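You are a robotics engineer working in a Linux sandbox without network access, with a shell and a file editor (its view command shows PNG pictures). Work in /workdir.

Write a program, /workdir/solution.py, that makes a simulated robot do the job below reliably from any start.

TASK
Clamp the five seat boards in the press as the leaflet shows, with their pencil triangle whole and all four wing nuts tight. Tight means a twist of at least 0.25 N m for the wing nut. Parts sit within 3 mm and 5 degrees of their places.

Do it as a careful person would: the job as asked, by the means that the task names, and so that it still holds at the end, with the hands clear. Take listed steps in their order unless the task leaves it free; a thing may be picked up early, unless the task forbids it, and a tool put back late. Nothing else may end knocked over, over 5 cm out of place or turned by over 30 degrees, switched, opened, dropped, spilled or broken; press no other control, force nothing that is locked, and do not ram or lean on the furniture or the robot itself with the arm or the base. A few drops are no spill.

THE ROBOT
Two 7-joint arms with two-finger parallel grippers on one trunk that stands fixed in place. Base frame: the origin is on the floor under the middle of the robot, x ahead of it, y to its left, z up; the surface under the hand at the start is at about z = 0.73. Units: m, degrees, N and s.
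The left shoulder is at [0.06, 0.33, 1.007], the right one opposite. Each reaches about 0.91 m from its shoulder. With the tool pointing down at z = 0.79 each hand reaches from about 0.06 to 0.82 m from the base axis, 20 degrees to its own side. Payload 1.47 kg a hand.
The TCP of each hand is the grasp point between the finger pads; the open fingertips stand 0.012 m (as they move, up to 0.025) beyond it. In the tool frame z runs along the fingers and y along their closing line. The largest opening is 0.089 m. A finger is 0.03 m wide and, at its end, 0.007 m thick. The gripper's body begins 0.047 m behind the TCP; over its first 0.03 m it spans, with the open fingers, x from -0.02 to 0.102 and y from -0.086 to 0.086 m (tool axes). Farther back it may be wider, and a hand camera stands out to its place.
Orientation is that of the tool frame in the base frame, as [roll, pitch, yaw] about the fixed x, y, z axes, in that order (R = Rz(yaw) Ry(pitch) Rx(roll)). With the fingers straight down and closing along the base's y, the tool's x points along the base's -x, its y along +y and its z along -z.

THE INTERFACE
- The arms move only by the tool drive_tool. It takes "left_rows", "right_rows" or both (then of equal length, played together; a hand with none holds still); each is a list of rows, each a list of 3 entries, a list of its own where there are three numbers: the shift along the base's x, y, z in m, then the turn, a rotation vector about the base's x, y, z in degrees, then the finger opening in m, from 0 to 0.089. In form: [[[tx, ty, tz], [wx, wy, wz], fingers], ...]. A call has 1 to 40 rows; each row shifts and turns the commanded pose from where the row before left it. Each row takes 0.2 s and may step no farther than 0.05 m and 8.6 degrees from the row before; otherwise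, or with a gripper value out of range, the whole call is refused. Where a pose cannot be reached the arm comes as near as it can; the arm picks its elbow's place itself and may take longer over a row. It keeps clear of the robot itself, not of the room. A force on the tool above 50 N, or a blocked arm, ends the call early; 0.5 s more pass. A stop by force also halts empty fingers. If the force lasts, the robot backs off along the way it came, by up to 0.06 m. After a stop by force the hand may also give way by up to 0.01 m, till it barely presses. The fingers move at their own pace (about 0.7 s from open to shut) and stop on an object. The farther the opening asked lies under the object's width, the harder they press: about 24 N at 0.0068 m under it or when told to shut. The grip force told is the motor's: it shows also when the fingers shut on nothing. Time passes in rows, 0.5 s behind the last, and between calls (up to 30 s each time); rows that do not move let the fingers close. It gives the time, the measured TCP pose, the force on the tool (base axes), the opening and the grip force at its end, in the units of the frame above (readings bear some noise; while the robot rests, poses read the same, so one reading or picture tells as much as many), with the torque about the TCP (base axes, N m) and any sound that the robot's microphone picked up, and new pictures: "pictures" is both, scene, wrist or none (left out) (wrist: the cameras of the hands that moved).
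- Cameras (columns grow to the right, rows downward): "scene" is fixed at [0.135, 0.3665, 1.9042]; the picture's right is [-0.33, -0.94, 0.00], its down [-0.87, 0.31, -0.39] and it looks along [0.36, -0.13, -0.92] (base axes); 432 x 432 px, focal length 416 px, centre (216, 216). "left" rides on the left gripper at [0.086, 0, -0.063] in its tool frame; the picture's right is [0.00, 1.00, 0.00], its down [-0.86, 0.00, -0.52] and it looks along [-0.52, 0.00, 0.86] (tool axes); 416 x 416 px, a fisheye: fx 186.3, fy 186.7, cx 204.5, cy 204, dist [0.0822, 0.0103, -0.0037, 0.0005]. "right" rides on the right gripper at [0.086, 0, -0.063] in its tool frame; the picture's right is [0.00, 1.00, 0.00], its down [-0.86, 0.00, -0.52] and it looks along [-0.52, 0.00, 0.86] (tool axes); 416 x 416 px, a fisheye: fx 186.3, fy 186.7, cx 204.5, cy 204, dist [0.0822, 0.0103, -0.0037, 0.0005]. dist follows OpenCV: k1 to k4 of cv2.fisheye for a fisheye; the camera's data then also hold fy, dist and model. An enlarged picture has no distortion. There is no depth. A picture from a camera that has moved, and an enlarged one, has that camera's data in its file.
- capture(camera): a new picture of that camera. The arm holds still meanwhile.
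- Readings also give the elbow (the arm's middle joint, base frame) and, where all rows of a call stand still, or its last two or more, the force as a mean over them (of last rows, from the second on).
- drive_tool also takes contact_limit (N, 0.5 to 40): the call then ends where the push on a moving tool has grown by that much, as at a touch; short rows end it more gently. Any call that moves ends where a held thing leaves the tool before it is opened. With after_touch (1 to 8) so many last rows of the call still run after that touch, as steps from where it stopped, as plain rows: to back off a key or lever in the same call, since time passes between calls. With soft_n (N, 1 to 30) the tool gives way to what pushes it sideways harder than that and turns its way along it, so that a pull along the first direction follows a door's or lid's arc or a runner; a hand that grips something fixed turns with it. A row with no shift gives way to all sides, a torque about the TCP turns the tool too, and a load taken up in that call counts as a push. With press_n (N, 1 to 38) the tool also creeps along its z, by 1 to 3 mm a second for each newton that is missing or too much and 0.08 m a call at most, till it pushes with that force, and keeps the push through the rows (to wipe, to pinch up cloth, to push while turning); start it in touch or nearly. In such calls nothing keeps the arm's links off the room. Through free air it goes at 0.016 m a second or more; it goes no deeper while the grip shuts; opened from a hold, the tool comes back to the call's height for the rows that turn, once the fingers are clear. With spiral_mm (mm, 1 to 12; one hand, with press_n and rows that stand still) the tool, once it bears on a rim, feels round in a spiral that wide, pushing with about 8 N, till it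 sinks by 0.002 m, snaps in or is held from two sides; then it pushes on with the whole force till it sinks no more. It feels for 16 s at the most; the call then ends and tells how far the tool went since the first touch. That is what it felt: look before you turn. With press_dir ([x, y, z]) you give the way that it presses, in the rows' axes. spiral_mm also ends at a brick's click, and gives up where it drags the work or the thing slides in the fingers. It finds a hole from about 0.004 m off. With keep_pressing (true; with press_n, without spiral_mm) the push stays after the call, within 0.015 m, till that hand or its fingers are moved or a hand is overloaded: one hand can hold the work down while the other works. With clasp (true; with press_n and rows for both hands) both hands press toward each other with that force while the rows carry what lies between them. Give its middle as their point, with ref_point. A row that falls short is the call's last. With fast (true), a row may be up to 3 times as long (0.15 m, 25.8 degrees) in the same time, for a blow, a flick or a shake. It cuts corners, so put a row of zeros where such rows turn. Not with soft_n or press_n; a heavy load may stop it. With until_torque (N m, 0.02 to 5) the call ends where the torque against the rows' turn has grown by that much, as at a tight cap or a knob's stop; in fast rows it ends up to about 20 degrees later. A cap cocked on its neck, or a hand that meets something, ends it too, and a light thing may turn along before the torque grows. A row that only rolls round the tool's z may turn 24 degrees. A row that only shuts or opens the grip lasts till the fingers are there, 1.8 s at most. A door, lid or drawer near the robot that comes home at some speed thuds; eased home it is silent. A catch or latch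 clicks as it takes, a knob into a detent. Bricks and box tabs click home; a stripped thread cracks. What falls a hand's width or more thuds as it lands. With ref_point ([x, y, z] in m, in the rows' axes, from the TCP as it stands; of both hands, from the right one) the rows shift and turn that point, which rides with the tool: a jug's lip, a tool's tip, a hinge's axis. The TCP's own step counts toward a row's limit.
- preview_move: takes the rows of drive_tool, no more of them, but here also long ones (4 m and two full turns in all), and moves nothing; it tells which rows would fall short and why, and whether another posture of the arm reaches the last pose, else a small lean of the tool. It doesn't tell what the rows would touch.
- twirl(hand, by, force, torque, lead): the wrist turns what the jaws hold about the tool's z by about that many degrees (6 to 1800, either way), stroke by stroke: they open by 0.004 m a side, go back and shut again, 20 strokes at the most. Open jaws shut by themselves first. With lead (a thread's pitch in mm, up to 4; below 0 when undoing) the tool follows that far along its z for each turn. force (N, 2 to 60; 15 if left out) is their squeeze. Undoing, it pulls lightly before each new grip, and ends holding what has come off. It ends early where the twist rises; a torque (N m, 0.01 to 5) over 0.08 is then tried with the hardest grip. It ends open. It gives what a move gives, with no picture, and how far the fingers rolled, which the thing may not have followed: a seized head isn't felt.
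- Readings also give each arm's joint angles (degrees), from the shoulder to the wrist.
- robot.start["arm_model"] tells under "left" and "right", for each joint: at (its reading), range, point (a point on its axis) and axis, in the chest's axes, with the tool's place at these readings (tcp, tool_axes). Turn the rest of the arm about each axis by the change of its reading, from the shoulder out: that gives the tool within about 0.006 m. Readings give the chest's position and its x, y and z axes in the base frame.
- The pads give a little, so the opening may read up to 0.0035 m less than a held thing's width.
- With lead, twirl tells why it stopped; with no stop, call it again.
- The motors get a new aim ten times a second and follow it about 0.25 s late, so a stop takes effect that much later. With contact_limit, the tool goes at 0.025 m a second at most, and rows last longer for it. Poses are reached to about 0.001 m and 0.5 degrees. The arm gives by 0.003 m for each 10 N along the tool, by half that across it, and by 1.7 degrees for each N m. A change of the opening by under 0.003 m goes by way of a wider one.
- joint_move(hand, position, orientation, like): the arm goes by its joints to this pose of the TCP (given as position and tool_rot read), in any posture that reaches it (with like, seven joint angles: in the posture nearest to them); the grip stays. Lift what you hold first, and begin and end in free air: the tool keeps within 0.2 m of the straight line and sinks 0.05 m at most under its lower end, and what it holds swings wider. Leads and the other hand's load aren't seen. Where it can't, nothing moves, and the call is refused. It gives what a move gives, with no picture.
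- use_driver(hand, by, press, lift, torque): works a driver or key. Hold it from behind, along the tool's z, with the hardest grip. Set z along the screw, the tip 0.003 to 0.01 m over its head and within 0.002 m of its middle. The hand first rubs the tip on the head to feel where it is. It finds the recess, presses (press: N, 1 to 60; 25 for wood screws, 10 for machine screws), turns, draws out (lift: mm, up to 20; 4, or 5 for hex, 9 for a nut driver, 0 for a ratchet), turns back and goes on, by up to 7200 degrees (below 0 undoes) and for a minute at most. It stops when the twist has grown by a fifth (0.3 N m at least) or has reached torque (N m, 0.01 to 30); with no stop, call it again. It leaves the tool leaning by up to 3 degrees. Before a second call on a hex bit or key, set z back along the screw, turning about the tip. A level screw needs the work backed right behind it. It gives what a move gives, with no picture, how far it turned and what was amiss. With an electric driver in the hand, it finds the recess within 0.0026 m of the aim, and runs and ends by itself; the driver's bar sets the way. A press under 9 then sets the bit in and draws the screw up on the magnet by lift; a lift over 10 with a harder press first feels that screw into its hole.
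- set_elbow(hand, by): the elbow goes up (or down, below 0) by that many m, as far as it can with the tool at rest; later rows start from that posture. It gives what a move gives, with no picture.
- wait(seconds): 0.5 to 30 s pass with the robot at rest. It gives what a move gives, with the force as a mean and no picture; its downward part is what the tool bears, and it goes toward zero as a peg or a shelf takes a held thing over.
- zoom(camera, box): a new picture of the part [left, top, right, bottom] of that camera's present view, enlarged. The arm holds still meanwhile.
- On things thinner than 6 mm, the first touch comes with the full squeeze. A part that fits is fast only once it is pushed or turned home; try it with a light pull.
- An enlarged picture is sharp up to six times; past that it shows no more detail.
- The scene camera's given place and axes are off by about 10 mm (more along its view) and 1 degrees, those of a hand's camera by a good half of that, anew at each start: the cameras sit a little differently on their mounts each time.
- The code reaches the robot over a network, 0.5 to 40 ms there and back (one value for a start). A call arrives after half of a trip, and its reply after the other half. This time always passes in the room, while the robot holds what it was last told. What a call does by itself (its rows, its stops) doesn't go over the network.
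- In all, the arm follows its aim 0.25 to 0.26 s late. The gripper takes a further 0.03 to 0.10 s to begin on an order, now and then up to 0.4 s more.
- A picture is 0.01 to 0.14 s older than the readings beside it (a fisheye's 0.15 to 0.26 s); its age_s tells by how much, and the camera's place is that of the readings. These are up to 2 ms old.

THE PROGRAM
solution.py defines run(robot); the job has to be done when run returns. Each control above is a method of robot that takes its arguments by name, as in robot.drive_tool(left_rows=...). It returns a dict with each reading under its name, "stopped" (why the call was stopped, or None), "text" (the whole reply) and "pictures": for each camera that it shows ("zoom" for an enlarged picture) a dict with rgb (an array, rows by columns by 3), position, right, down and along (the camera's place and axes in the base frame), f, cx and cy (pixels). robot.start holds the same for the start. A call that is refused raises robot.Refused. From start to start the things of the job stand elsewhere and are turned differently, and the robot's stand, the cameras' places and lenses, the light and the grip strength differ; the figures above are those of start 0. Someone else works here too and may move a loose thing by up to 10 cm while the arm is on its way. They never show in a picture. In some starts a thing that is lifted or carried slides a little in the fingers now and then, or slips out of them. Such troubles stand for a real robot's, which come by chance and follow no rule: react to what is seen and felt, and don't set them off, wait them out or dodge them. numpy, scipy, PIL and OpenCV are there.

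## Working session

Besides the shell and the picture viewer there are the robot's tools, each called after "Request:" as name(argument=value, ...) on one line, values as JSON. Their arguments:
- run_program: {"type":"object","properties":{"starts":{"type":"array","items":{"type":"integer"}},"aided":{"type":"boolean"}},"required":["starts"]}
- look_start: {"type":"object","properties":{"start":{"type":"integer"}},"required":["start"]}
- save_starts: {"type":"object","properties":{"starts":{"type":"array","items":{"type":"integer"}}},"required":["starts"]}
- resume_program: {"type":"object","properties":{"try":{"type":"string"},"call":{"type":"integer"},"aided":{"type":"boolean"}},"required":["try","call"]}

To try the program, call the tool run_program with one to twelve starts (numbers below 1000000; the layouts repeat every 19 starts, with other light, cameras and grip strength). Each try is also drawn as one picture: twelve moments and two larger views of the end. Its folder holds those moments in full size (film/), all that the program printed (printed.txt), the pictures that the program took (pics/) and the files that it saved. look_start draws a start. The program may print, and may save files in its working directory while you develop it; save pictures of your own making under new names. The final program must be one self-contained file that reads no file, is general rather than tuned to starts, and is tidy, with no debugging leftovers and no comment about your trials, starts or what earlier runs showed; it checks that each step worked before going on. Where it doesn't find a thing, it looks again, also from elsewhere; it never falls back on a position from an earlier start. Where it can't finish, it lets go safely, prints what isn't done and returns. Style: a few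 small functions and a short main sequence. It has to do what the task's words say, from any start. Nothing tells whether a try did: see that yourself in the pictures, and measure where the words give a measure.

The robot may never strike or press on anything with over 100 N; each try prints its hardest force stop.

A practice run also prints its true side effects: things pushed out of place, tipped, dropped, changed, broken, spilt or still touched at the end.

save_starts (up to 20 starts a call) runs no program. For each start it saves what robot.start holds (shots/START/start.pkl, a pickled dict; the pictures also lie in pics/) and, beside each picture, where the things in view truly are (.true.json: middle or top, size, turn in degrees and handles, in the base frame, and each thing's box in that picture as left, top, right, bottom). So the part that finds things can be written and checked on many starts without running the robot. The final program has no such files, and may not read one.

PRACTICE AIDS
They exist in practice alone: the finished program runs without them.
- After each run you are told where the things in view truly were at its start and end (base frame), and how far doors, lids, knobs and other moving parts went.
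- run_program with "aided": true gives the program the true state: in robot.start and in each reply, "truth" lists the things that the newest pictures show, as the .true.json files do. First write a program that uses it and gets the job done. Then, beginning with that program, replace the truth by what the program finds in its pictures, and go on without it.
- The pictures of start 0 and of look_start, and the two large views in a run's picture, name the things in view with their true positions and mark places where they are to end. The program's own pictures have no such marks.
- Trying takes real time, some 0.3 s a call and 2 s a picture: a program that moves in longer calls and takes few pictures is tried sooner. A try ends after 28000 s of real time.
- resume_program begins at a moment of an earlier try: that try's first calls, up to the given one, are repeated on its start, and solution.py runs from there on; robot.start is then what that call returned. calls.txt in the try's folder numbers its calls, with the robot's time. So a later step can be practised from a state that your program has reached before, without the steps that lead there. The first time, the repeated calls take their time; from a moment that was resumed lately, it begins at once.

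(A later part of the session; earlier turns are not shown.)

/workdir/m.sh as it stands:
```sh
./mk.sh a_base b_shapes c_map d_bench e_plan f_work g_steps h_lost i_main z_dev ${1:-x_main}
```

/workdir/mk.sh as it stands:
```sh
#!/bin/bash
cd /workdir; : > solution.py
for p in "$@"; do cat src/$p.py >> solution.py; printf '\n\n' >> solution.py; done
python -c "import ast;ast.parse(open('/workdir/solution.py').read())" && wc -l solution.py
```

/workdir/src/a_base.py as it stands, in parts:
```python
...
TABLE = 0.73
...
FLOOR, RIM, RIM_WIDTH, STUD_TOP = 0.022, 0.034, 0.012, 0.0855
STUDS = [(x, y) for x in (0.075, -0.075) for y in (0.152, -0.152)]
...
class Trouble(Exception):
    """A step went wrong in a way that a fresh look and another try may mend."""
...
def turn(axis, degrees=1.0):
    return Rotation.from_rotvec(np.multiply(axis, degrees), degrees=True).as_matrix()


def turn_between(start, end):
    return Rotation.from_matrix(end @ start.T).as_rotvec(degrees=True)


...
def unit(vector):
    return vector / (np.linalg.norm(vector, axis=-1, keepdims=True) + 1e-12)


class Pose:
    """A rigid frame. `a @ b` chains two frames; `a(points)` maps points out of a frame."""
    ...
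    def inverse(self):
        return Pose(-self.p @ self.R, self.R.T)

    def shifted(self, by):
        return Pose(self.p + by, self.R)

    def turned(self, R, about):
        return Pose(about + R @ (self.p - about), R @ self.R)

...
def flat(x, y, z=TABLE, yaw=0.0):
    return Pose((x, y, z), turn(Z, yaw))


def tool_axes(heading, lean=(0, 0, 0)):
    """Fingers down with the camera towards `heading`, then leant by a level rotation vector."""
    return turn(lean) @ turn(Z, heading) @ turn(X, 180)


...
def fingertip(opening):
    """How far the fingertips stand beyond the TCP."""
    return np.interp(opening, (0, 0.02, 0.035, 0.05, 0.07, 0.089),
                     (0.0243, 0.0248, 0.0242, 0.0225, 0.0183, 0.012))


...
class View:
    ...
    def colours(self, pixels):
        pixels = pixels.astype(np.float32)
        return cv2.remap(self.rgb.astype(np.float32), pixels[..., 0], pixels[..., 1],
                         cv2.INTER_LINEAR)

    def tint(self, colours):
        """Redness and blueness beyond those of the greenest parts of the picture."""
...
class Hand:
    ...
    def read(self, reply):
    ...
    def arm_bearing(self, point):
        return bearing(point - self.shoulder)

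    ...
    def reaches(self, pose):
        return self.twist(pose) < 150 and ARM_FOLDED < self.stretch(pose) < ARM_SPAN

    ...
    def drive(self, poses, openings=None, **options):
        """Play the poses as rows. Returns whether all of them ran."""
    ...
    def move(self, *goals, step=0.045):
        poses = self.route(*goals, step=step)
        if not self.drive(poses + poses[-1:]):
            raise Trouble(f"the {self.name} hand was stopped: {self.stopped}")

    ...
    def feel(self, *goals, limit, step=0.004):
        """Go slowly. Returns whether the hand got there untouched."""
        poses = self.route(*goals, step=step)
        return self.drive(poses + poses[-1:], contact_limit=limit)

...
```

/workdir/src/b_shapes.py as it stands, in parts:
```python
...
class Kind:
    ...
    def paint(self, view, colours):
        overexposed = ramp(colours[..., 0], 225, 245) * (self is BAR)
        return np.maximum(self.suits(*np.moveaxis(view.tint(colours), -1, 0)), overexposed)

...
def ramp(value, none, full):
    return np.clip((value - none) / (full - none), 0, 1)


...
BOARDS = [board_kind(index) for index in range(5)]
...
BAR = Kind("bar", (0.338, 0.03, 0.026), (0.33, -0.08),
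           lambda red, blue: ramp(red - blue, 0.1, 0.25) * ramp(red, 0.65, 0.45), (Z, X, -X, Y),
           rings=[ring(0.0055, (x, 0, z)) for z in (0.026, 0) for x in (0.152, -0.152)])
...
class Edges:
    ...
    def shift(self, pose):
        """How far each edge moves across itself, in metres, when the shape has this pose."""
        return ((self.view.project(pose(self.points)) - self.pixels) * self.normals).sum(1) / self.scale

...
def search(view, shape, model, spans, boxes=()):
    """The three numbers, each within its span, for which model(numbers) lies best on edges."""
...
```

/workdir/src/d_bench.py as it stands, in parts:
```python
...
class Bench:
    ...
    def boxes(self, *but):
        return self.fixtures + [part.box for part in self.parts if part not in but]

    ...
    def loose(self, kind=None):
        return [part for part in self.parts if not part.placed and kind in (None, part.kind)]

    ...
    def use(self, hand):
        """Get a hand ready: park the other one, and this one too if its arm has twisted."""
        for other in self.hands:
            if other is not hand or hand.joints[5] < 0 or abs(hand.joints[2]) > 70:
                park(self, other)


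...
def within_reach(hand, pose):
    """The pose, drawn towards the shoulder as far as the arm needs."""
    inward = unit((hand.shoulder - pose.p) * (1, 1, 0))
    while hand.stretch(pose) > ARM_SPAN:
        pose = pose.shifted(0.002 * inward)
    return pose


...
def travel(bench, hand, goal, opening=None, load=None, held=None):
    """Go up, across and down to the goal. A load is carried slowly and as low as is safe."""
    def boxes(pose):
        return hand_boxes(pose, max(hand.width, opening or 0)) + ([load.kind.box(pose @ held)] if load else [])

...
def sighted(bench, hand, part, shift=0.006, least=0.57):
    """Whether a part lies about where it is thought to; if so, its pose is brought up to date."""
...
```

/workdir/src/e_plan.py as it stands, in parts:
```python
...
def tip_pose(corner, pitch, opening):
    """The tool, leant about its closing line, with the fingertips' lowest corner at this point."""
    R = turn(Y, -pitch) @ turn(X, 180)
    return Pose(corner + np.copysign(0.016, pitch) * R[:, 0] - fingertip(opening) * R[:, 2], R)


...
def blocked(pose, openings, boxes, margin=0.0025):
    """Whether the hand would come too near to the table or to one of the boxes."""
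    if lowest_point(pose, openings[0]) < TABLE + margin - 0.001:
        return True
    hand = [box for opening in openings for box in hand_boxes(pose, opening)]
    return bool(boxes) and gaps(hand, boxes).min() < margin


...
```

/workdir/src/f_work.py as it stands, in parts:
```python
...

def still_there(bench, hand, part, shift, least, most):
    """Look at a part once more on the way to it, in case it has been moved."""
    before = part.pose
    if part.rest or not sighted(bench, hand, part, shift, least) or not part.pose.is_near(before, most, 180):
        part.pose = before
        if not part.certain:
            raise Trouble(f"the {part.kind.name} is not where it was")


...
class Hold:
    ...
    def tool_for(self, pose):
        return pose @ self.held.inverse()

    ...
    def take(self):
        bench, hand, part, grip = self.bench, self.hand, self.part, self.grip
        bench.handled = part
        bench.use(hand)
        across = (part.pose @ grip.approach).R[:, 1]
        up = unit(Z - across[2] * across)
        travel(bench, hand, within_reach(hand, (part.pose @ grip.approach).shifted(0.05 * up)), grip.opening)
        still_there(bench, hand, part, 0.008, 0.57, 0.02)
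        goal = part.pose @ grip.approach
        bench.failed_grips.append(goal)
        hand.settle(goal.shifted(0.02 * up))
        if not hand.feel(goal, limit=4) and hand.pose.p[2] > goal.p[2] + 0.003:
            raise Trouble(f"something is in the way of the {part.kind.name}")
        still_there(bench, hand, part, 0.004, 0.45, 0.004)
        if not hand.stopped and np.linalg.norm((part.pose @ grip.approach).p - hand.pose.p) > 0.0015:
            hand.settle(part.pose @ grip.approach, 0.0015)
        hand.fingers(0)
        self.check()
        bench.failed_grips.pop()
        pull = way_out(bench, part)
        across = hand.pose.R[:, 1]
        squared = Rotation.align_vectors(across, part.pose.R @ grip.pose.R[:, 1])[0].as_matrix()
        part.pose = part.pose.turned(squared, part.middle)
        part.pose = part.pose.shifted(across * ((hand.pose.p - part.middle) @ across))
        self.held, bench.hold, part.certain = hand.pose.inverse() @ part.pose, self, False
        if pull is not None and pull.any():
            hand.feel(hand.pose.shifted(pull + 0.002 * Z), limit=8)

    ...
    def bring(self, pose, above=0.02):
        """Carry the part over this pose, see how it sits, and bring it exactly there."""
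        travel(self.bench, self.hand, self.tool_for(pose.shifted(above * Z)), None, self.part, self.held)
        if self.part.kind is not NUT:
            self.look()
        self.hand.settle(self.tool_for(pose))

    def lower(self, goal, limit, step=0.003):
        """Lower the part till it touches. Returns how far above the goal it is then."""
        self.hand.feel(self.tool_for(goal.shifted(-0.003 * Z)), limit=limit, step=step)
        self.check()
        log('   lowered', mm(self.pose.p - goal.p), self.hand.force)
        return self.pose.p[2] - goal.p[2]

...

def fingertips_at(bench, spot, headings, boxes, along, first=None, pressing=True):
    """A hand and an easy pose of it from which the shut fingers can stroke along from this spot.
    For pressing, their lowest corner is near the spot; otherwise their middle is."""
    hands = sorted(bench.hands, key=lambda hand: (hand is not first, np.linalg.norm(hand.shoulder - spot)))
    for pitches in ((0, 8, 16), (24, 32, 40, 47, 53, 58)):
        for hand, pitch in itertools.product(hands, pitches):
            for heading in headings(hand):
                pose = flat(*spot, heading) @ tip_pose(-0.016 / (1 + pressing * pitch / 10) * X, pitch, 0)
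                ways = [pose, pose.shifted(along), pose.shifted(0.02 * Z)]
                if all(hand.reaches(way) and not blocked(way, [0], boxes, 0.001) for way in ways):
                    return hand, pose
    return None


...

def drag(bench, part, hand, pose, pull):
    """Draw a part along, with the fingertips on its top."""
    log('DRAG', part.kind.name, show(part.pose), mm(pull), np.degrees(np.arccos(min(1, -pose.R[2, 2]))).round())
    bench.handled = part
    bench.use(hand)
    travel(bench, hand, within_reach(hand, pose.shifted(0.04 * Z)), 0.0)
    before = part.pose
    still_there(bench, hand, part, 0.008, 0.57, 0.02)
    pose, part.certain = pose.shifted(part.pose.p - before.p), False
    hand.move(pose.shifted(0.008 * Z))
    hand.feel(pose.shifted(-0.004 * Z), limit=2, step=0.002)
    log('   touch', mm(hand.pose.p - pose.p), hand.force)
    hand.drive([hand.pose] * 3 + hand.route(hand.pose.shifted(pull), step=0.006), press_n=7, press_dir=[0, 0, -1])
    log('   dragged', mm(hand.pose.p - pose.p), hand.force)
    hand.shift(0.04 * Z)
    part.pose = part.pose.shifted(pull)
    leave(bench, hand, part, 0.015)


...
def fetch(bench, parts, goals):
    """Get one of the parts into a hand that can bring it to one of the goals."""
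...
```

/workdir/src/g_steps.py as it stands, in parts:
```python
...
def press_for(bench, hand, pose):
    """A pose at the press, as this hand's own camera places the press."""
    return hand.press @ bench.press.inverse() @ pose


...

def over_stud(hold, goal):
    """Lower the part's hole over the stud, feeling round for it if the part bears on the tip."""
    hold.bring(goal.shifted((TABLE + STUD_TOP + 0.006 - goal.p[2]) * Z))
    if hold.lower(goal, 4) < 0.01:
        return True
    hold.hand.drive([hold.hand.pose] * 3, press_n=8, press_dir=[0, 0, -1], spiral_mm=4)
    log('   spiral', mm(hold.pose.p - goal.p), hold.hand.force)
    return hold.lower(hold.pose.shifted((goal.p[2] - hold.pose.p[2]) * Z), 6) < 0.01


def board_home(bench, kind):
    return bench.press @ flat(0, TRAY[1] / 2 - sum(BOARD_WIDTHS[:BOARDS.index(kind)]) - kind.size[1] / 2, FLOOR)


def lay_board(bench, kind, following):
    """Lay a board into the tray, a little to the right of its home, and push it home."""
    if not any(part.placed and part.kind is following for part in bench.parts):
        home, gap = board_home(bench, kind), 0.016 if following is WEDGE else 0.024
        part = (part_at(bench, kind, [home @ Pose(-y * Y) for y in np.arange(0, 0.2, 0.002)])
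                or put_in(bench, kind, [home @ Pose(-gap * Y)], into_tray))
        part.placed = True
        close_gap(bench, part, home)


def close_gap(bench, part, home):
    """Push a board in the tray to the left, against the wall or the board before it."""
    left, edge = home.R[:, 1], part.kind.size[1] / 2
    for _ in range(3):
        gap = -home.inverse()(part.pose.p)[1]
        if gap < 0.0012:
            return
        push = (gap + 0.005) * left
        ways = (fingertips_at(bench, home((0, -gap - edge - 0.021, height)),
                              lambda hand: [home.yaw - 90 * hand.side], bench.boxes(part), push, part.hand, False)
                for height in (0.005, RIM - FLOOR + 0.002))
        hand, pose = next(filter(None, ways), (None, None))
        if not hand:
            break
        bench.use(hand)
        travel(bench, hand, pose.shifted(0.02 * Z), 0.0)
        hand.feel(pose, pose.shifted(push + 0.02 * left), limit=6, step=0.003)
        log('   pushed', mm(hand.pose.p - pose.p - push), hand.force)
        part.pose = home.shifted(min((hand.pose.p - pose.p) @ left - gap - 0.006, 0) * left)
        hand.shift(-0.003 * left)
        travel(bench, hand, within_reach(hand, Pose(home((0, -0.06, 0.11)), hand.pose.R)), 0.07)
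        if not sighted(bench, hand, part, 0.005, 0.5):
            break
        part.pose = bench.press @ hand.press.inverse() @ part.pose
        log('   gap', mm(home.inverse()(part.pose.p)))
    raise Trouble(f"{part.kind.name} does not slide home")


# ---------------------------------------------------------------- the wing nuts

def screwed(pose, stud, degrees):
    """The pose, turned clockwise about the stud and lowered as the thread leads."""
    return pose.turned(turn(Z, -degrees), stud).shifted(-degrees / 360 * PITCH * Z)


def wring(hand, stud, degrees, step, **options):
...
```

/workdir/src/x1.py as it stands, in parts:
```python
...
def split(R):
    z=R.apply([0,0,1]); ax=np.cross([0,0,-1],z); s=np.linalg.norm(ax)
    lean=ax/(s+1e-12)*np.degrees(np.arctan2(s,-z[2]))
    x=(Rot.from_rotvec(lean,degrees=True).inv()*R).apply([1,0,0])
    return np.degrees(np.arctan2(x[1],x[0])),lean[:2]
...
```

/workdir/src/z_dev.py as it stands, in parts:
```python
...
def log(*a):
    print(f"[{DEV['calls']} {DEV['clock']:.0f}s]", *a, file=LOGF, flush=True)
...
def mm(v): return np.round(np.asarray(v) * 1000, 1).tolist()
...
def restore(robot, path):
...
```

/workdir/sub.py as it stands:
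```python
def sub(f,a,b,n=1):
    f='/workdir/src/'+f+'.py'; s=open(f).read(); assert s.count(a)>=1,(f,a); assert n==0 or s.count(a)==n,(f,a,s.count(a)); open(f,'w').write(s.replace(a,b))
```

View /workdir/m.png

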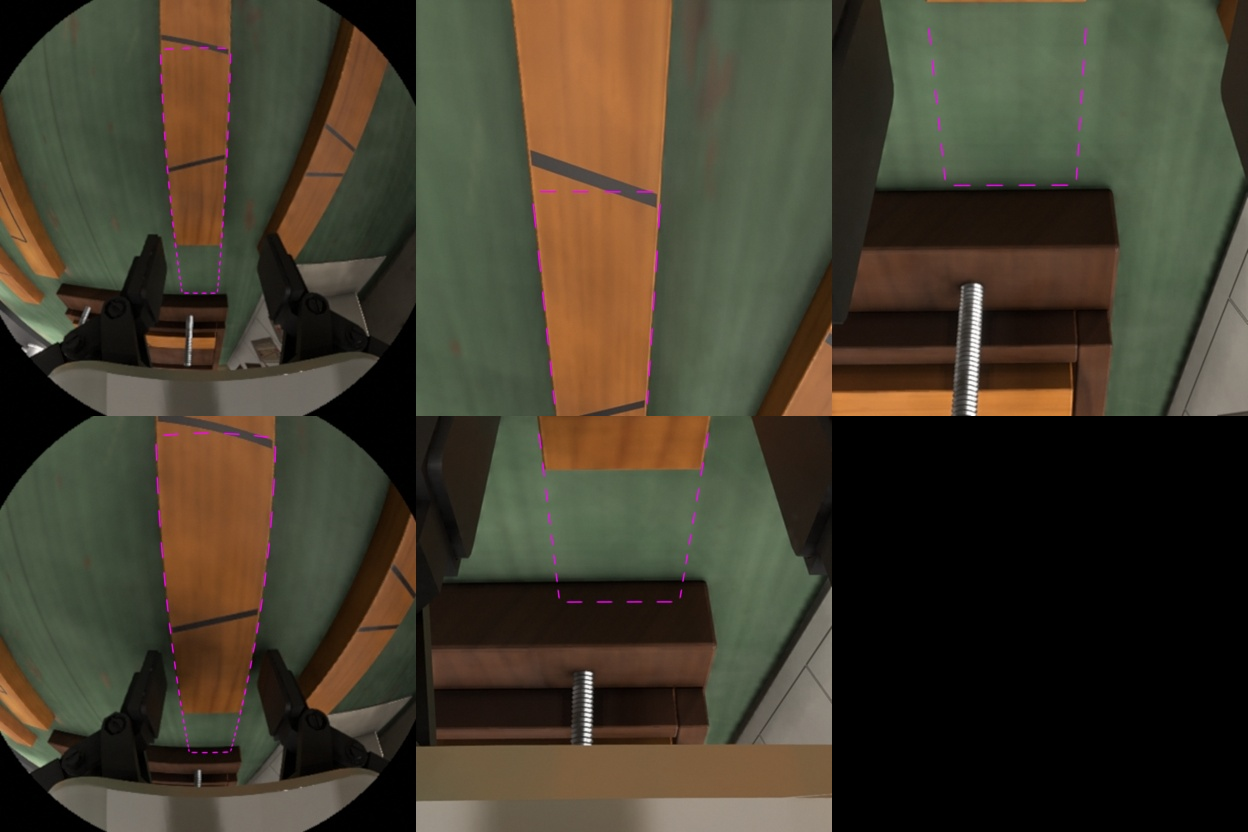

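```bash
cd /workdir && cat > t_sc.py <<'E'
import glob,re,collections,numpy as np
D=collections.defaultdict(list)
for f in sorted(glob.glob('runs/02[1-9]_*/log.txt')):
    L=open(f).read().split('\n')
    for i,l in enumerate(L):
        if re.search(r'\] (TAKE|RELAY|DRAG)',l):
            k=0
            for m in L[i+1:i+9]:
                if re.search(r'STEP|TROUBLE|in hand|TAKE|RELAY|DRAG|dragged',m): break
                q=re.search(r'sighted (\w+) (board|wedge|bar|washer|wing nut)( \d)? (\S+)',m)
                if q: D[q[2],k].append((float(q[4]),f.split('/')[1][:3]+'_'+f.split('start')[1].split('/')[0]+m.split(' ')[0])); k+=1
for k in sorted(D):
    v=sorted(D[k]); print(k,len(v),'median',v[len(v)//2][0],' '.join(f'{a}:{b}' for a,b in v[:7]))
E
python t_sc.py
```

```text
('bar', 0) 42 median 1.0 0.61:021_8[316 0.77:022_1001[785 0.81:021_23[343 0.82:021_35[394 0.84:021_35[376 0.86:021_34[415 0.93:021_23[318
('bar', 1) 42 median 1.0 0.57:021_8[320 0.76:021_34[419 0.77:022_1001[836 0.82:021_35[362 0.82:021_35[380 0.84:021_35[398 0.89:021_6[348
('board', 0) 148 median 1.0 0.33:023_1005[99 0.4:022_1000[355 0.61:024_201[117 0.77:024_201[280 0.79:023_1003[176 0.82:021_6[142 0.84:021_23[148
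('board', 1) 122 median 1.0 0.5:024_201[121 0.51:024_201[285 0.52:022_1001[249 0.67:023_1004[353 0.81:024_201[144 0.87:021_23[97 0.91:021_34[288
('washer', 0) 85 median 1.0 0.0:022_1002[564 0.0:022_1002[591 0.0:022_1002[605 0.0:022_1002[619 0.34:022_1002[578 0.34:022_1002[633 0.36:021_35[464
('washer', 1) 77 median 0.98 0.06:022_1002[504 0.08:022_1002[484 0.76:023_1004[560 0.85:022_1000[625 0.85:022_1000[708 0.87:022_1002[547 0.87:024_200[508
('wedge', 0) 67 median 0.98 0.0:022_1001[805 0.25:022_1001[876 0.26:024_200[300 0.58:022_1001[507 0.68:022_1001[533 0.68:022_1001[547 0.69:022_1001[526
('wedge', 1) 24 median 1.0 0.93:023_1004[447 0.94:021_35[321 0.94:024_202[365 0.96:021_23[303 0.99:022_1002[276 0.99:023_1002[274 1.0:021_34[382
('wing nut', 0) 58 median 0.88 0.36:021_35[798 0.38:021_35[705 0.38:021_35[752 0.38:021_6[465 0.77:022_1000[890 0.78:021_6[507 0.78:023_1003[1242
('wing nut', 1) 54 median 0.85 0.7:023_1003[753 0.71:023_1003[1214 0.72:023_1002[700 0.72:023_1003[1245 0.74:021_35[506 0.74:021_35[530 0.74:022_1000[893
('wing nut', 2) 15 median 0.82 0.64:023_1002[770 0.7:022_1000[820 0.76:023_1003[1269 0.78:023_1003[1282 0.78:024_201[608 0.8:023_1002[692 0.81:023_1002[741
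```

```bash
cd /workdir && python - <<'E'
import cv2,glob,numpy as np
ims=[cv2.imread(f) for p in ('024_start201/fits/0280','024_start201/fits/0285','021_start8/fits/0316','021_start23/fits/0343') for f in glob.glob(f'runs/{p}*')]
w=max(i.shape[1] for i in ims)
im=np.vstack([np.pad(i,((0,0),(0,w-i.shape[1]),(0,0))) for i in ims])
cv2.imwrite('m.png',cv2.resize(im,None,fx=0.7,fy=0.7,interpolation=cv2.INTER_AREA))
E
awk -F'[][ ]' '$2>=274 && $2<=296' runs/024_start201/log.txt | cut -c1-170
```

```text
[276 355s] sighted True board 3 1.00 [644.4, 62.0, 752.0] yaw 0.2 tilt 0.0
[276 355s]    gap [-0.3, -0.3, 0.0]
[276 355s] STEP 3 board 4
[276 355s] TAKE board 4 right pitch 0 at [0.0, 0.0, 31.6] open 0.058 skew 0 from [379.7, 80.7, 730.0] yaw -179.8 tilt 0.0 [644.6, -8.4, 752.0] yaw -0.1 tilt 0.0
[280 359s] sighted True board 4 0.77 [380.2, 79.9, 730.0] yaw -179.8 tilt 0.0
[285 362s] sighted True board 4 0.51 [379.9, 80.2, 730.0] yaw -179.7 tilt 0.0
[291 374s]    in hand 1.0 [0.1, -0.0, 0.3] [-0.    0.04 -0.  ] moved 0.3 board 4 1.00 [650.5, -8.5, 796.0] yaw -0.2 tilt 4.3
[294 379s]    stop: stopped in row 3 (right hand): touch; the 
[294 379s]    lowered [0.4, 0.4, 0.1] [-0.2 -0.3 -0.7]
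```

View /workdir/m.png

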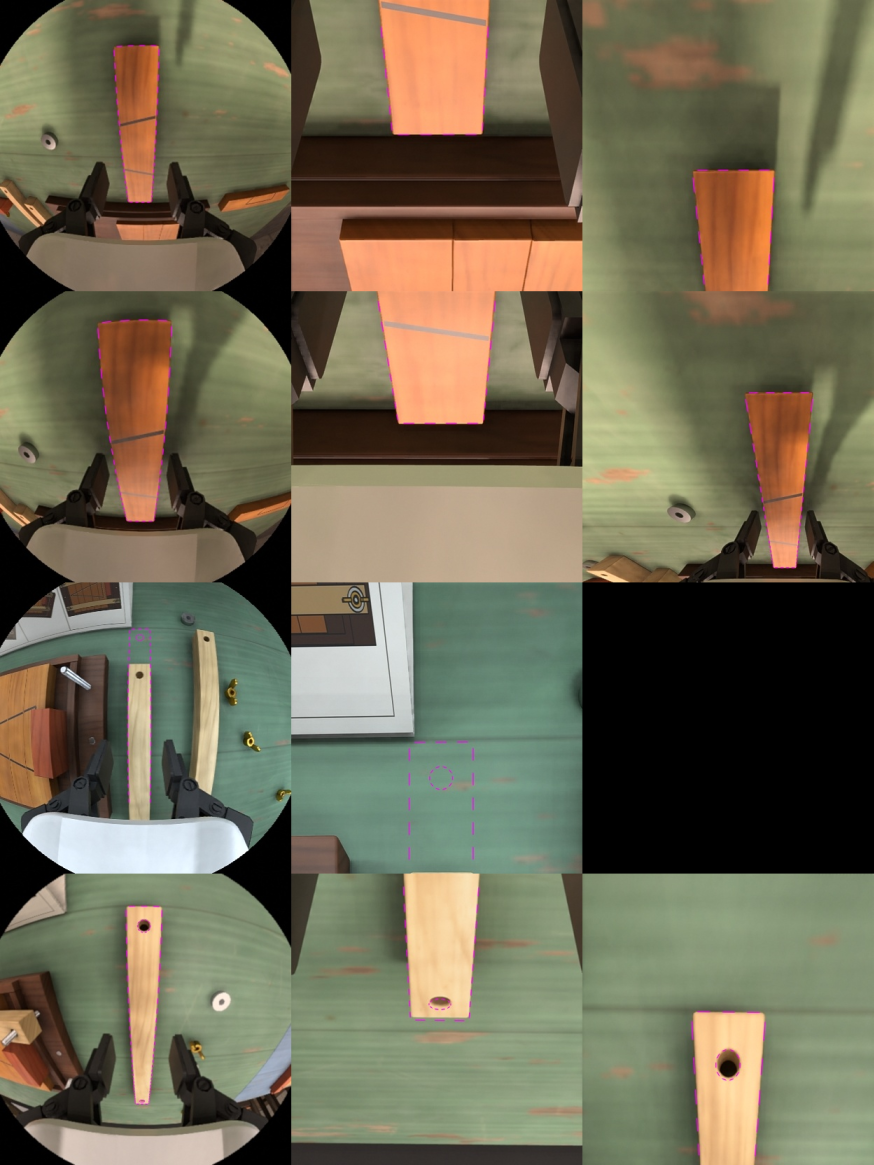

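```bash
cd /workdir && python - <<'E'
from sub import sub
sub('b_shapes','''        overexposed = ramp(colours[..., 0], 225, 245) * (self is BAR)
        return np.maximum(self.suits(*np.moveaxis(view.tint(colours), -1, 0)), overexposed)''',
'''        """How well each colour suits this kind. Wood may be bleached by glare."""
        red, green = colours[..., 0], colours[..., 1]
        glare = ramp(red, 225, 245) * (ramp(red - green, 35, 60) if self in BOARDS else self is BAR)
        return np.maximum(self.suits(*np.moveaxis(view.tint(colours), -1, 0)), glare)''')
s=open('src/f_work.py').read()
s=s.replace('still_there(bench, hand, part, 0.008, 0.57, 0.02)','still_there(bench, hand, part)').replace('def still_there(bench, hand, part, shift, least, most):','def still_there(bench, hand, part, shift=0.008, least=0.72, most=0.02):')
a=s.index('def fingertips_at'); b=s.index('def drag(bench')
s=s[:a]+'''def can_stroke(hand, pose, along, boxes):
    """Whether the shut fingers can come down to this pose and go along from it."""
    return all(hand.reaches(way) and not blocked(way, [0], boxes, 0.001)
               for way in (pose, pose.shifted(along), pose.shifted(0.02 * Z)))


def drag_plan(bench, part, pull, boxes):
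    """A hand and a pose on top of the part from which it can draw the part by this pull."""
    half = part.kind.size / 2
    room, top = np.maximum(half - 0.012, 0) * (0.5, 1, 0), np.abs(part.pose.R[2]) @ half * Z
    hands = sorted(bench.hands, key=lambda hand: np.linalg.norm(hand.shoulder - part.middle))
    for step, spin, pitches, hand in itertools.product(
            np.arange(0, 0.06, 0.006), (0, 45, -45, 90, -90), ((0, 8, 16), (24, 32, 40, 47, 53, 58)), hands):
        spot = part.middle + top + part.pose.R @ np.clip(step * unit(pull) @ part.pose.R, -room, room)
        for pitch in pitches:
            pose = flat(*spot, hand.arm_bearing(spot) + spin) @ tip_pose(-0.016 / (1 + pitch / 10) * X, pitch, 0)
            if can_stroke(hand, pose, pull, boxes):
                return hand, pose, pull
    return None


'''+s[b:]
open('src/f_work.py','w').write(s)
s=open('src/g_steps.py').read()
a=s.index('def close_gap'); b=s.index('# ---------------------------------------------------------------- the wing nuts')
s=s[:a]+'''def close_gap(bench, part, home):
    """Push a board in the tray to the left, against the wall or the board before it."""
    for tries_left in (3, 2, 1, 0):
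        gap = -home.inverse()(part.pose.p)[1]
        if gap < 0.0012:
            return
        if not tries_left or not push_board(bench, part, home, gap):
            break
    raise Trouble(f"{part.kind.name} does not slide home")


def push_board(bench, part, home, gap):
    """Push with the shut fingers, in the tray or over its rim. Returns whether the board is seen then."""
    left, beside = home.R[:, 1], -gap - part.kind.size[1] / 2 - 0.021
    hands = sorted(bench.hands, key=lambda hand: hand is not part.hand)
    for height, hand in itertools.product((0.005, RIM - FLOOR + 0.002), hands):
        pose = Pose(home((0, beside, height + fingertip(0))), tool_axes(home.yaw - 90 * hand.side))
        if can_stroke(hand, pose, (gap + 0.005) * left, bench.boxes(part)):
            break
    else:
        return False
    bench.use(hand)
    travel(bench, hand, pose.shifted(0.02 * Z), 0.0)
    hand.feel(pose, pose.shifted((gap + 0.025) * left), limit=6, step=0.003)
    log('   pushed', hand.name, mm(hand.pose.p - pose.p - (gap + 0.005) * left), hand.force)
    part.pose = home.shifted(np.clip((hand.pose.p - pose.p) @ left - gap - 0.006, -gap, 0) * left)
    hand.shift(-0.003 * left)
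    travel(bench, hand, within_reach(hand, Pose(home((0, -0.06, 0.11)), hand.pose.R)), 0.07)
    seen = sighted(bench, hand, part, 0.005, 0.5)
    part.pose = bench.press @ hand.press.inverse() @ part.pose
    log('   gap', mm(home.inverse()(part.pose.p)))
    return seen


'''+s[b:]
a=s.index('def over_stud'); b=s.index('def board_home')
s=s[:a]+'''def over_stud(hold, goal):
    """Lower the part's hole over the stud, feeling round for it if the part bears on the tip."""
    on_tip = goal.shifted((TABLE + STUD_TOP - goal.p[2]) * Z)
    hold.bring(on_tip.shifted(0.006 * Z))
    if hold.part.kind is BAR:
        find_both_studs(hold, on_tip.shifted(-0.007 * Z))
    if hold.lower(goal, 4) < 0.01:
        return True
    hold.hand.drive([hold.hand.pose] * 3, press_n=8, press_dir=[0, 0, -1], spiral_mm=4)
    log('   spiral', mm(hold.pose.p - goal.p), hold.hand.force)
    return hold.lower(hold.pose.shifted((goal.p[2] - hold.pose.p[2]) * Z), 6) < 0.01


def find_both_studs(hold, dipped):
    """Dip the bar on to the studs. An end that bears on its stud's tip is swung to and fro about
    the other stud, so that it drops in."""
    hand, free = hold.hand, hold.hand.torque
    hand.move(hold.tool_for(dipped), step=0.003)
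    for swing in (0.8, 1.4):
        tipping = (hand.torque - free) @ dipped.R[:, 1]
        log('   dipped', round(tipping, 3), hand.force, mm(hold.pose.p - dipped.p), turn_between(dipped.R, hold.pose.R).round(1))
        if abs(tipping) > 0.1:
            other = dipped(np.sign(tipping) * STUDS[0][1] * X)
            angles = swing * np.sin(np.linspace(0, 2 * np.pi, 21))
            hand.move(*[hold.tool_for(dipped.turned(turn(Z, angle), other)) for angle in angles])


'''+s[b:]
open('src/g_steps.py','w').write(s)
E
cat > src/x_bar.py <<'E'
def run(robot):
    b = restore(robot, '/workdir/runs/024_start200/state/step7.pkl')
    goals = [b.press @ flat(-0.075, 0, FLOOR + 0.02, yaw) for yaw in (90, -90)]
    hold, goal = fetch(b, b.loose(BAR), goals)
    goal = press_for(b, hold.hand, goal); hand = hold.hand
    try:
        for dx, dy, dyaw in ((0,0,0),(0,0,0.9),(0,0,-0.9),(0.0025,0,0),(0,0.0025,0),(0.002,0,0.8),(0.002,0,-0.8),(-0.002,0,0.8),(-0.002,0,-0.8),(0,0,0),(0,0,1.3)):
            g = goal.turned(turn(Z, dyaw), goal.p).shifted((dx, dy, 0))
            log('TRY', dx, dy, dyaw)
            ok = over_stud(hold, g); log('   ->', ok)
            hand.move(hand.pose.shifted((0.83 - hold.pose.p[2]) * Z), step=0.01)
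    except Exception as e:
        log(traceback.format_exc())
E
./m.sh x_bar; sed -n 355,359p runs/024_start200/calls.txt
```

```text
2158 solution.py
355 514.0 s drive_tool
356 514.0 s capture
357 514.1 s zoom
358 515.2 s drive_tool
359 519.2 s drive_tool
```

Request:
resume_program(try="024_start200", call=357)

```text
start 200: the program crashed; ended at 528 s after 7 calls; force stops 0; side effects: none; picture: runs/025_start200/film.png
truly, at the start (base frame, m): seat board middle [0.66, 0.411, 0.74], turned -2.0 degrees; seat board middle [0.834, 0.453, 0.74], turned -166.0 degrees; seat board middle [0.398, 0.466, 0.74], turned -28.0 degrees; seat board middle [0.733, 0.434, 0.74], turned -180.0 degrees; seat board middle [0.546, 0.4, 0.74], turned -5.0 degrees; wedge block middle [0.709, -0.394, 0.753], turned 62.0 degrees; clamping bar middle [0.656, -0.146, 0.743], turned 2.0 degrees; clamping bar middle [0.647, -0.205, 0.743], turned 0.0 degrees; thick washer middle [0.437, -0.255, 0.734], turned 9.0 degrees; thick washer middle [0.486, -0.289, 0.734], turned 34.0 degrees; thick washer middle [0.595, -0.364, 0.734], turned 144.0 degrees; thick washer middle [0.482, -0.392, 0.734], turned 146.0 degrees; wing nut middle [0.544, -0.411, 0.741], turned 93.0 degrees; wing nut middle [0.348, -0.023, 0.741], turned 105.0 degrees; wing nut middle [0.777, -0.294, 0.741], turned 55.0 degrees; wing nut middle [0.613, -0.422, 0.741], turned 123.0 degrees
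truly, at the end (base frame, m): seat board middle [0.645, 0.198, 0.762], turned -90.0 degrees; seat board middle [0.644, 0.156, 0.762], turned -90.0 degrees; seat board middle [0.645, 0.112, 0.762], turned -90.0 degrees; seat board middle [0.645, 0.066, 0.762], turned -90.0 degrees; seat board middle [0.645, 0.024, 0.762], turned -90.0 degrees; wedge block middle [0.646, -0.014, 0.775], turned 90.0 degrees; clamping bar middle [0.72, 0.096, 0.785], turned -90.0 degrees; clamping bar middle [0.647, -0.205, 0.743], turned 0.0 degrees; thick washer middle [0.437, -0.255, 0.734], turned 9.0 degrees; thick washer middle [0.486, -0.289, 0.734], turned 34.0 degrees; thick washer middle [0.595, -0.364, 0.734], turned 144.0 degrees; thick washer middle [0.482, -0.392, 0.734], turned 146.0 degrees; wing nut middle [0.544, -0.411, 0.741], turned 93.0 degrees; wing nut middle [0.348, -0.023, 0.741], turned 105.0 degrees; wing nut middle [0.777, -0.294, 0.741], turned 55.0 degrees; wing nut middle [0.613, -0.422, 0.741], turned 123.0 degrees
Traceback (most recent call last):
  File "solution.py", line 2147, in run
    hold, goal = fetch(b, b.loose(BAR), goals)
                 ~~~~~^^^^^^^^^^^^^^^^^^^^^^^^
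  File "solution.py", line 1493, in fetch
    hold.take()
    ~~~~~~~~~^^
  File "solution.py", line 1318, in take
    still_there(bench, hand, part)
    ~~~~~~~~~~~^^^^^^^^^^^^^^^^^^^
  File "solution.py", line 1279, in still_there
    raise Trouble(f"the {part.kind.name} is not where it was")
<run_path>.Trouble: the bar is not where it was
```

```bash
cd /workdir && cat runs/025_start200/log.txt | cut -c1-200; ls runs/025_start200/fits; cp runs/025_start200/fits/*.jpg m.jpg; python -c "
import cv2; cv2.imwrite('m.png',cv2.imread('m.jpg'))"
```

```text
[418 0s] TAKE bar right pitch 0 at [-55.6, 0.0, 38.4] open 0.048 skew 0 from [460.4, 81.9, 730.0] yaw -89.9 tilt 0.0 [569.9, 96.7, 772.0] yaw -90.0 tilt 0.0
[420 519s] UNWIND left [-137.8   50.3  131.5  131.5  -35.2   87.8    8. ] [357.6, 480.8, 1022.8]
[421 523s]    -> [-26.9 -27.9   0.2 134.4   0.   73.6 -26.8] [359.8, 480.4, 1020.6]
[425 528s] sighted False bar 0.00 [460.9, 82.3, 730.0] yaw -91.5 tilt 0.0
0425_si_bar_0.00.jpg
```

View /workdir/m.png

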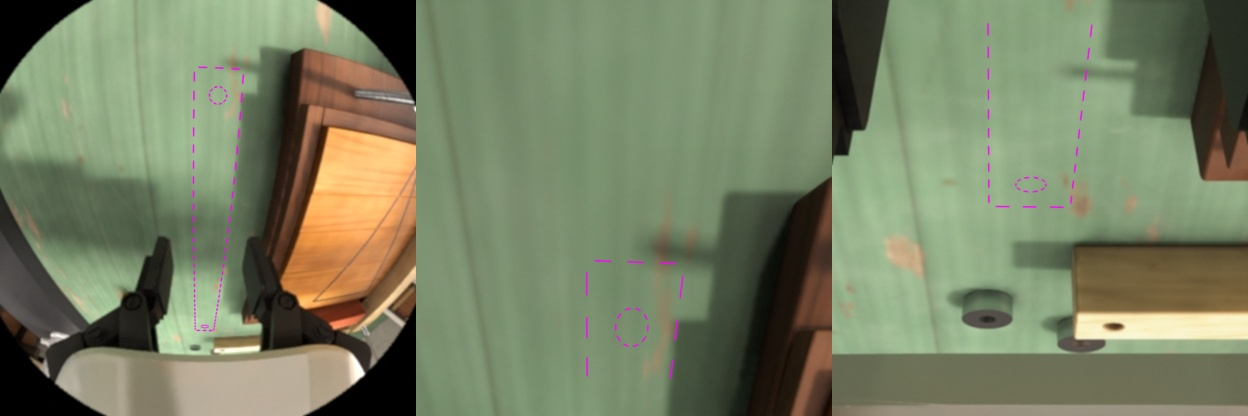

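Request:
resume_program(try="024_start200", call=418)

```text
start 200: the program ran to its end; ended at 728 s after 54 calls; force stops 0; side effects: press caul1 is still touched; picture: runs/026_start200/film.png
truly, at the start (base frame, m): seat board middle [0.66, 0.411, 0.74], turned -2.0 degrees; seat board middle [0.834, 0.453, 0.74], turned -166.0 degrees; seat board middle [0.398, 0.466, 0.74], turned -28.0 degrees; seat board middle [0.733, 0.434, 0.74], turned -180.0 degrees; seat board middle [0.546, 0.4, 0.74], turned -5.0 degrees; wedge block middle [0.709, -0.394, 0.753], turned 62.0 degrees; clamping bar middle [0.656, -0.146, 0.743], turned 2.0 degrees; clamping bar middle [0.647, -0.205, 0.743], turned 0.0 degrees; thick washer middle [0.437, -0.255, 0.734], turned 9.0 degrees; thick washer middle [0.486, -0.289, 0.734], turned 34.0 degrees; thick washer middle [0.595, -0.364, 0.734], turned 144.0 degrees; thick washer middle [0.482, -0.392, 0.734], turned 146.0 degrees; wing nut middle [0.544, -0.411, 0.741], turned 93.0 degrees; wing nut middle [0.348, -0.023, 0.741], turned 105.0 degrees; wing nut middle [0.777, -0.294, 0.741], turned 55.0 degrees; wing nut middle [0.613, -0.422, 0.741], turned 123.0 degrees
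truly, at the end (base frame, m): seat board middle [0.645, 0.198, 0.762], turned -90.0 degrees; seat board middle [0.644, 0.156, 0.762], turned -90.0 degrees; seat board middle [0.645, 0.112, 0.762], turned -90.0 degrees; seat board middle [0.645, 0.066, 0.762], turned -90.0 degrees; seat board middle [0.645, 0.024, 0.762], turned -90.0 degrees; wedge block middle [0.646, -0.014, 0.775], turned 90.0 degrees; clamping bar middle [0.72, 0.096, 0.785], turned -90.0 degrees; clamping bar middle [0.57, 0.093, 0.842], turned 90.0 degrees; thick washer middle [0.437, -0.255, 0.734], turned 9.0 degrees; thick washer middle [0.486, -0.289, 0.734], turned 34.0 degrees; thick washer middle [0.595, -0.364, 0.734], turned 144.0 degrees; thick washer middle [0.482, -0.392, 0.734], turned 146.0 degrees; wing nut middle [0.544, -0.411, 0.741], turned 93.0 degrees; wing nut middle [0.348, -0.023, 0.741], turned 105.0 degrees; wing nut middle [0.777, -0.294, 0.741], turned 55.0 degrees; wing nut middle [0.613, -0.422, 0.741], turned 123.0 degrees
```

```bash
cd /workdir && cat runs/026_start200/log.txt | cut -c1-170
```

```text
[418 0s] TAKE bar right pitch 0 at [-55.6, 0.0, 38.4] open 0.048 skew 0 from [460.4, 81.9, 730.0] yaw -89.9 tilt 0.0 [569.9, 96.7, 772.0] yaw -90.0 tilt 0.0
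[423 636s] sighted True bar 1.00 [461.0, 81.2, 730.0] yaw -90.1 tilt 0.0
[427 639s] sighted True bar 1.00 [461.0, 81.3, 730.0] yaw -90.0 tilt 0.0
[428 640s] TRY 0 0 0
[431 646s]    in hand 0.99 [-0.0, 0.2, -0.2] [-0.   -0.82  0.  ] moved 0.6 bar 0.99 [571.4, 96.4, 839.8] yaw -89.9 tilt 0.6
[433 649s]    dipped 0.04 [ 0.2  1.5 -1.3] [-0.9, -0.9, 0.4] [-0.1  0.1 -0.2]
[433 649s]    dipped 0.04 [ 0.2  1.5 -1.3] [-0.9, -0.9, 0.4] [-0.1  0.1 -0.2]
[434 653s]    lowered [-0.0, 0.2, 0.3] [0.8 0.  1.6]
[434 653s]    -> True
[435 654s] TRY 0 0 0.9
[438 656s]    in hand 0.99 [-0.0, 0.0, 0.0] [ 0.   -0.62  0.  ] moved 0.4 bar 0.99 [569.0, 96.7, 842.4] yaw -89.4 tilt 0.7
[440 659s]    dipped -0.401 [3.1 1.2 1.7] [1.0, -0.3, 3.0] [-0.4 -0.1 -0. ]
[441 664s]    dipped 0.038 [ 3.6  2.6 -3.1] [-0.8, -0.2, -5.2] [ 0.3  0.3 -0.7]
[442 666s]    stop: stopped in row 7 (right hand): touch; the 
[442 666s]    lowered [-0.3, 0.3, 17.5] [ 3.   0.1 -2.5]
[443 674s]    stop: stopped in row 3 (right hand): it sank and bears again, or is held from two sides; the com
[443 674s]    spiral [0.1, 1.1, -0.0] [ 0.2 -0.2  1.5]
[444 675s]    lowered [0.1, 0.1, -0.0] [-1.4 -0.9  4. ]
[444 675s]    -> True
[445 677s] TRY 0 0 -0.9
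[448 678s]    in hand 0.99 [0.0, -0.0, -0.3] [-0.    0.59 -0.  ] moved 0.3 bar 0.99 [571.4, 96.8, 840.3] yaw -91.0 tilt 0.6
[450 681s]    dipped -0.212 [-0.9 -2.5  6.8] [-0.3, -0.2, 6.6] [-0.1 -0.2 -0. ]
[451 686s]    dipped 0.009 [-0.5 -3.2  5.1] [1.3, -0.6, -1.8] [ 0.2  0.2 -0.1]
[452 687s]    stop: stopped in row 3 (right hand): touch; the 
[452 687s]    lowered [1.0, -0.7, 34.8] [ 1.7 -2.2  0.5]
[453 694s]    stop: stopped in row 3 (right hand): it sank and bears again, or is held from two sides; the com
[453 694s]    spiral [0.1, -0.3, 2.4] [0.2 0.2 0.4]
[454 695s]    stop: stopped in row 3 (right hand): touch; the 
[454 695s]    lowered [0.7, 0.9, 2.4] [-0.7 -0.7  0.8]
[454 695s]    -> True
[455 697s] TRY 0.0025 0 0
[458 699s]    in hand 0.98 [-0.0, 1.0, -2.3] [-0.    2.57  0.  ] moved 1.2 bar 0.98 [572.4, 95.8, 838.9] yaw -90.2 tilt 2.5
[460 702s]    dipped -0.38 [0.5 1.3 5.2] [0.0, 0.0, 6.5] [-0.4 -0.3  0.2]
[461 707s]    dipped -0.16 [ 0.  -1.7 11.6] [1.7, 1.6, 4.9] [ 0.9 -0.  -0. ]
[463 713s]    stop: stopped in row 2 (right hand): touch; the 
[463 713s]    lowered [-1.3, -0.5, 32.7] [-1.1 -0.2  0.6]
[464 721s]    stop: stopped in row 3 (right hand): it sank and bears again, or is held from two sides; the com
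[464 721s]    spiral [-2.2, -1.4, 0.7] [-1.   0.3  0.6]
[465 722s]    lowered [0.1, 0.0, 0.7] [1.  0.7 3.6]
[465 722s]    -> True
[466 724s]    NOTE right hand out of reach, approached as far as the arm can: row 5 (row 5: the arm is stretched; short by 0.01 m and 0.0 degrees)
[466 724s] TRY 0 0.0025 0
[469 726s]    in hand 0.94 [0.0, 4.4, -8.7] [ 0.   10.99  0.  ] moved 7.6 bar 0.94 [571.6, 95.5, 829.4] yaw -90.9 tilt 9.9
[470 727s]    NOTE right hand out of reach, approached as far as the arm can: row 1 (row 1: the arm is stretched; short by 0.01 m and 5.0 degrees)
[471 727s]    NOTE right hand out of reach, approached as far as the arm can: row 1 (row 1: the arm is stretched; short by 0.009 m and 5.0 degrees)
[472 728s]    NOTE right hand out of reach, approached as far as the arm can: row 1 (row 1: the arm is stretched; short by 0.01 m and 5.0 degrees)
[472 728s] Traceback (most recent call last):
  File "solution.py", line 2153, in run
    ok = over_stud(hold, g); log('   ->', ok)
  File "solution.py", line 1555, in over_stud
    hold.bring(on_tip.shifted(0.006 * Z))
    ~~~~~~~~~~^^^^^^^^^^^^^^^^^^^^^^^^^^^
  File "solution.py", line 1362, in bring
    self.hand.settle(self.tool_for(pose))
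    ~~~~~~~~~~~~~~~~^^^^^^^^^^^^^^^^^^^^^
  File "solution.py", line 332, in settle
    raise Trouble(f"the {self.name} hand falls short of its goal")
<run_path>.Trouble: the right hand falls short of its goal
```

```bash
cd /workdir && ./m.sh
```

```text
2190 solution.py
```

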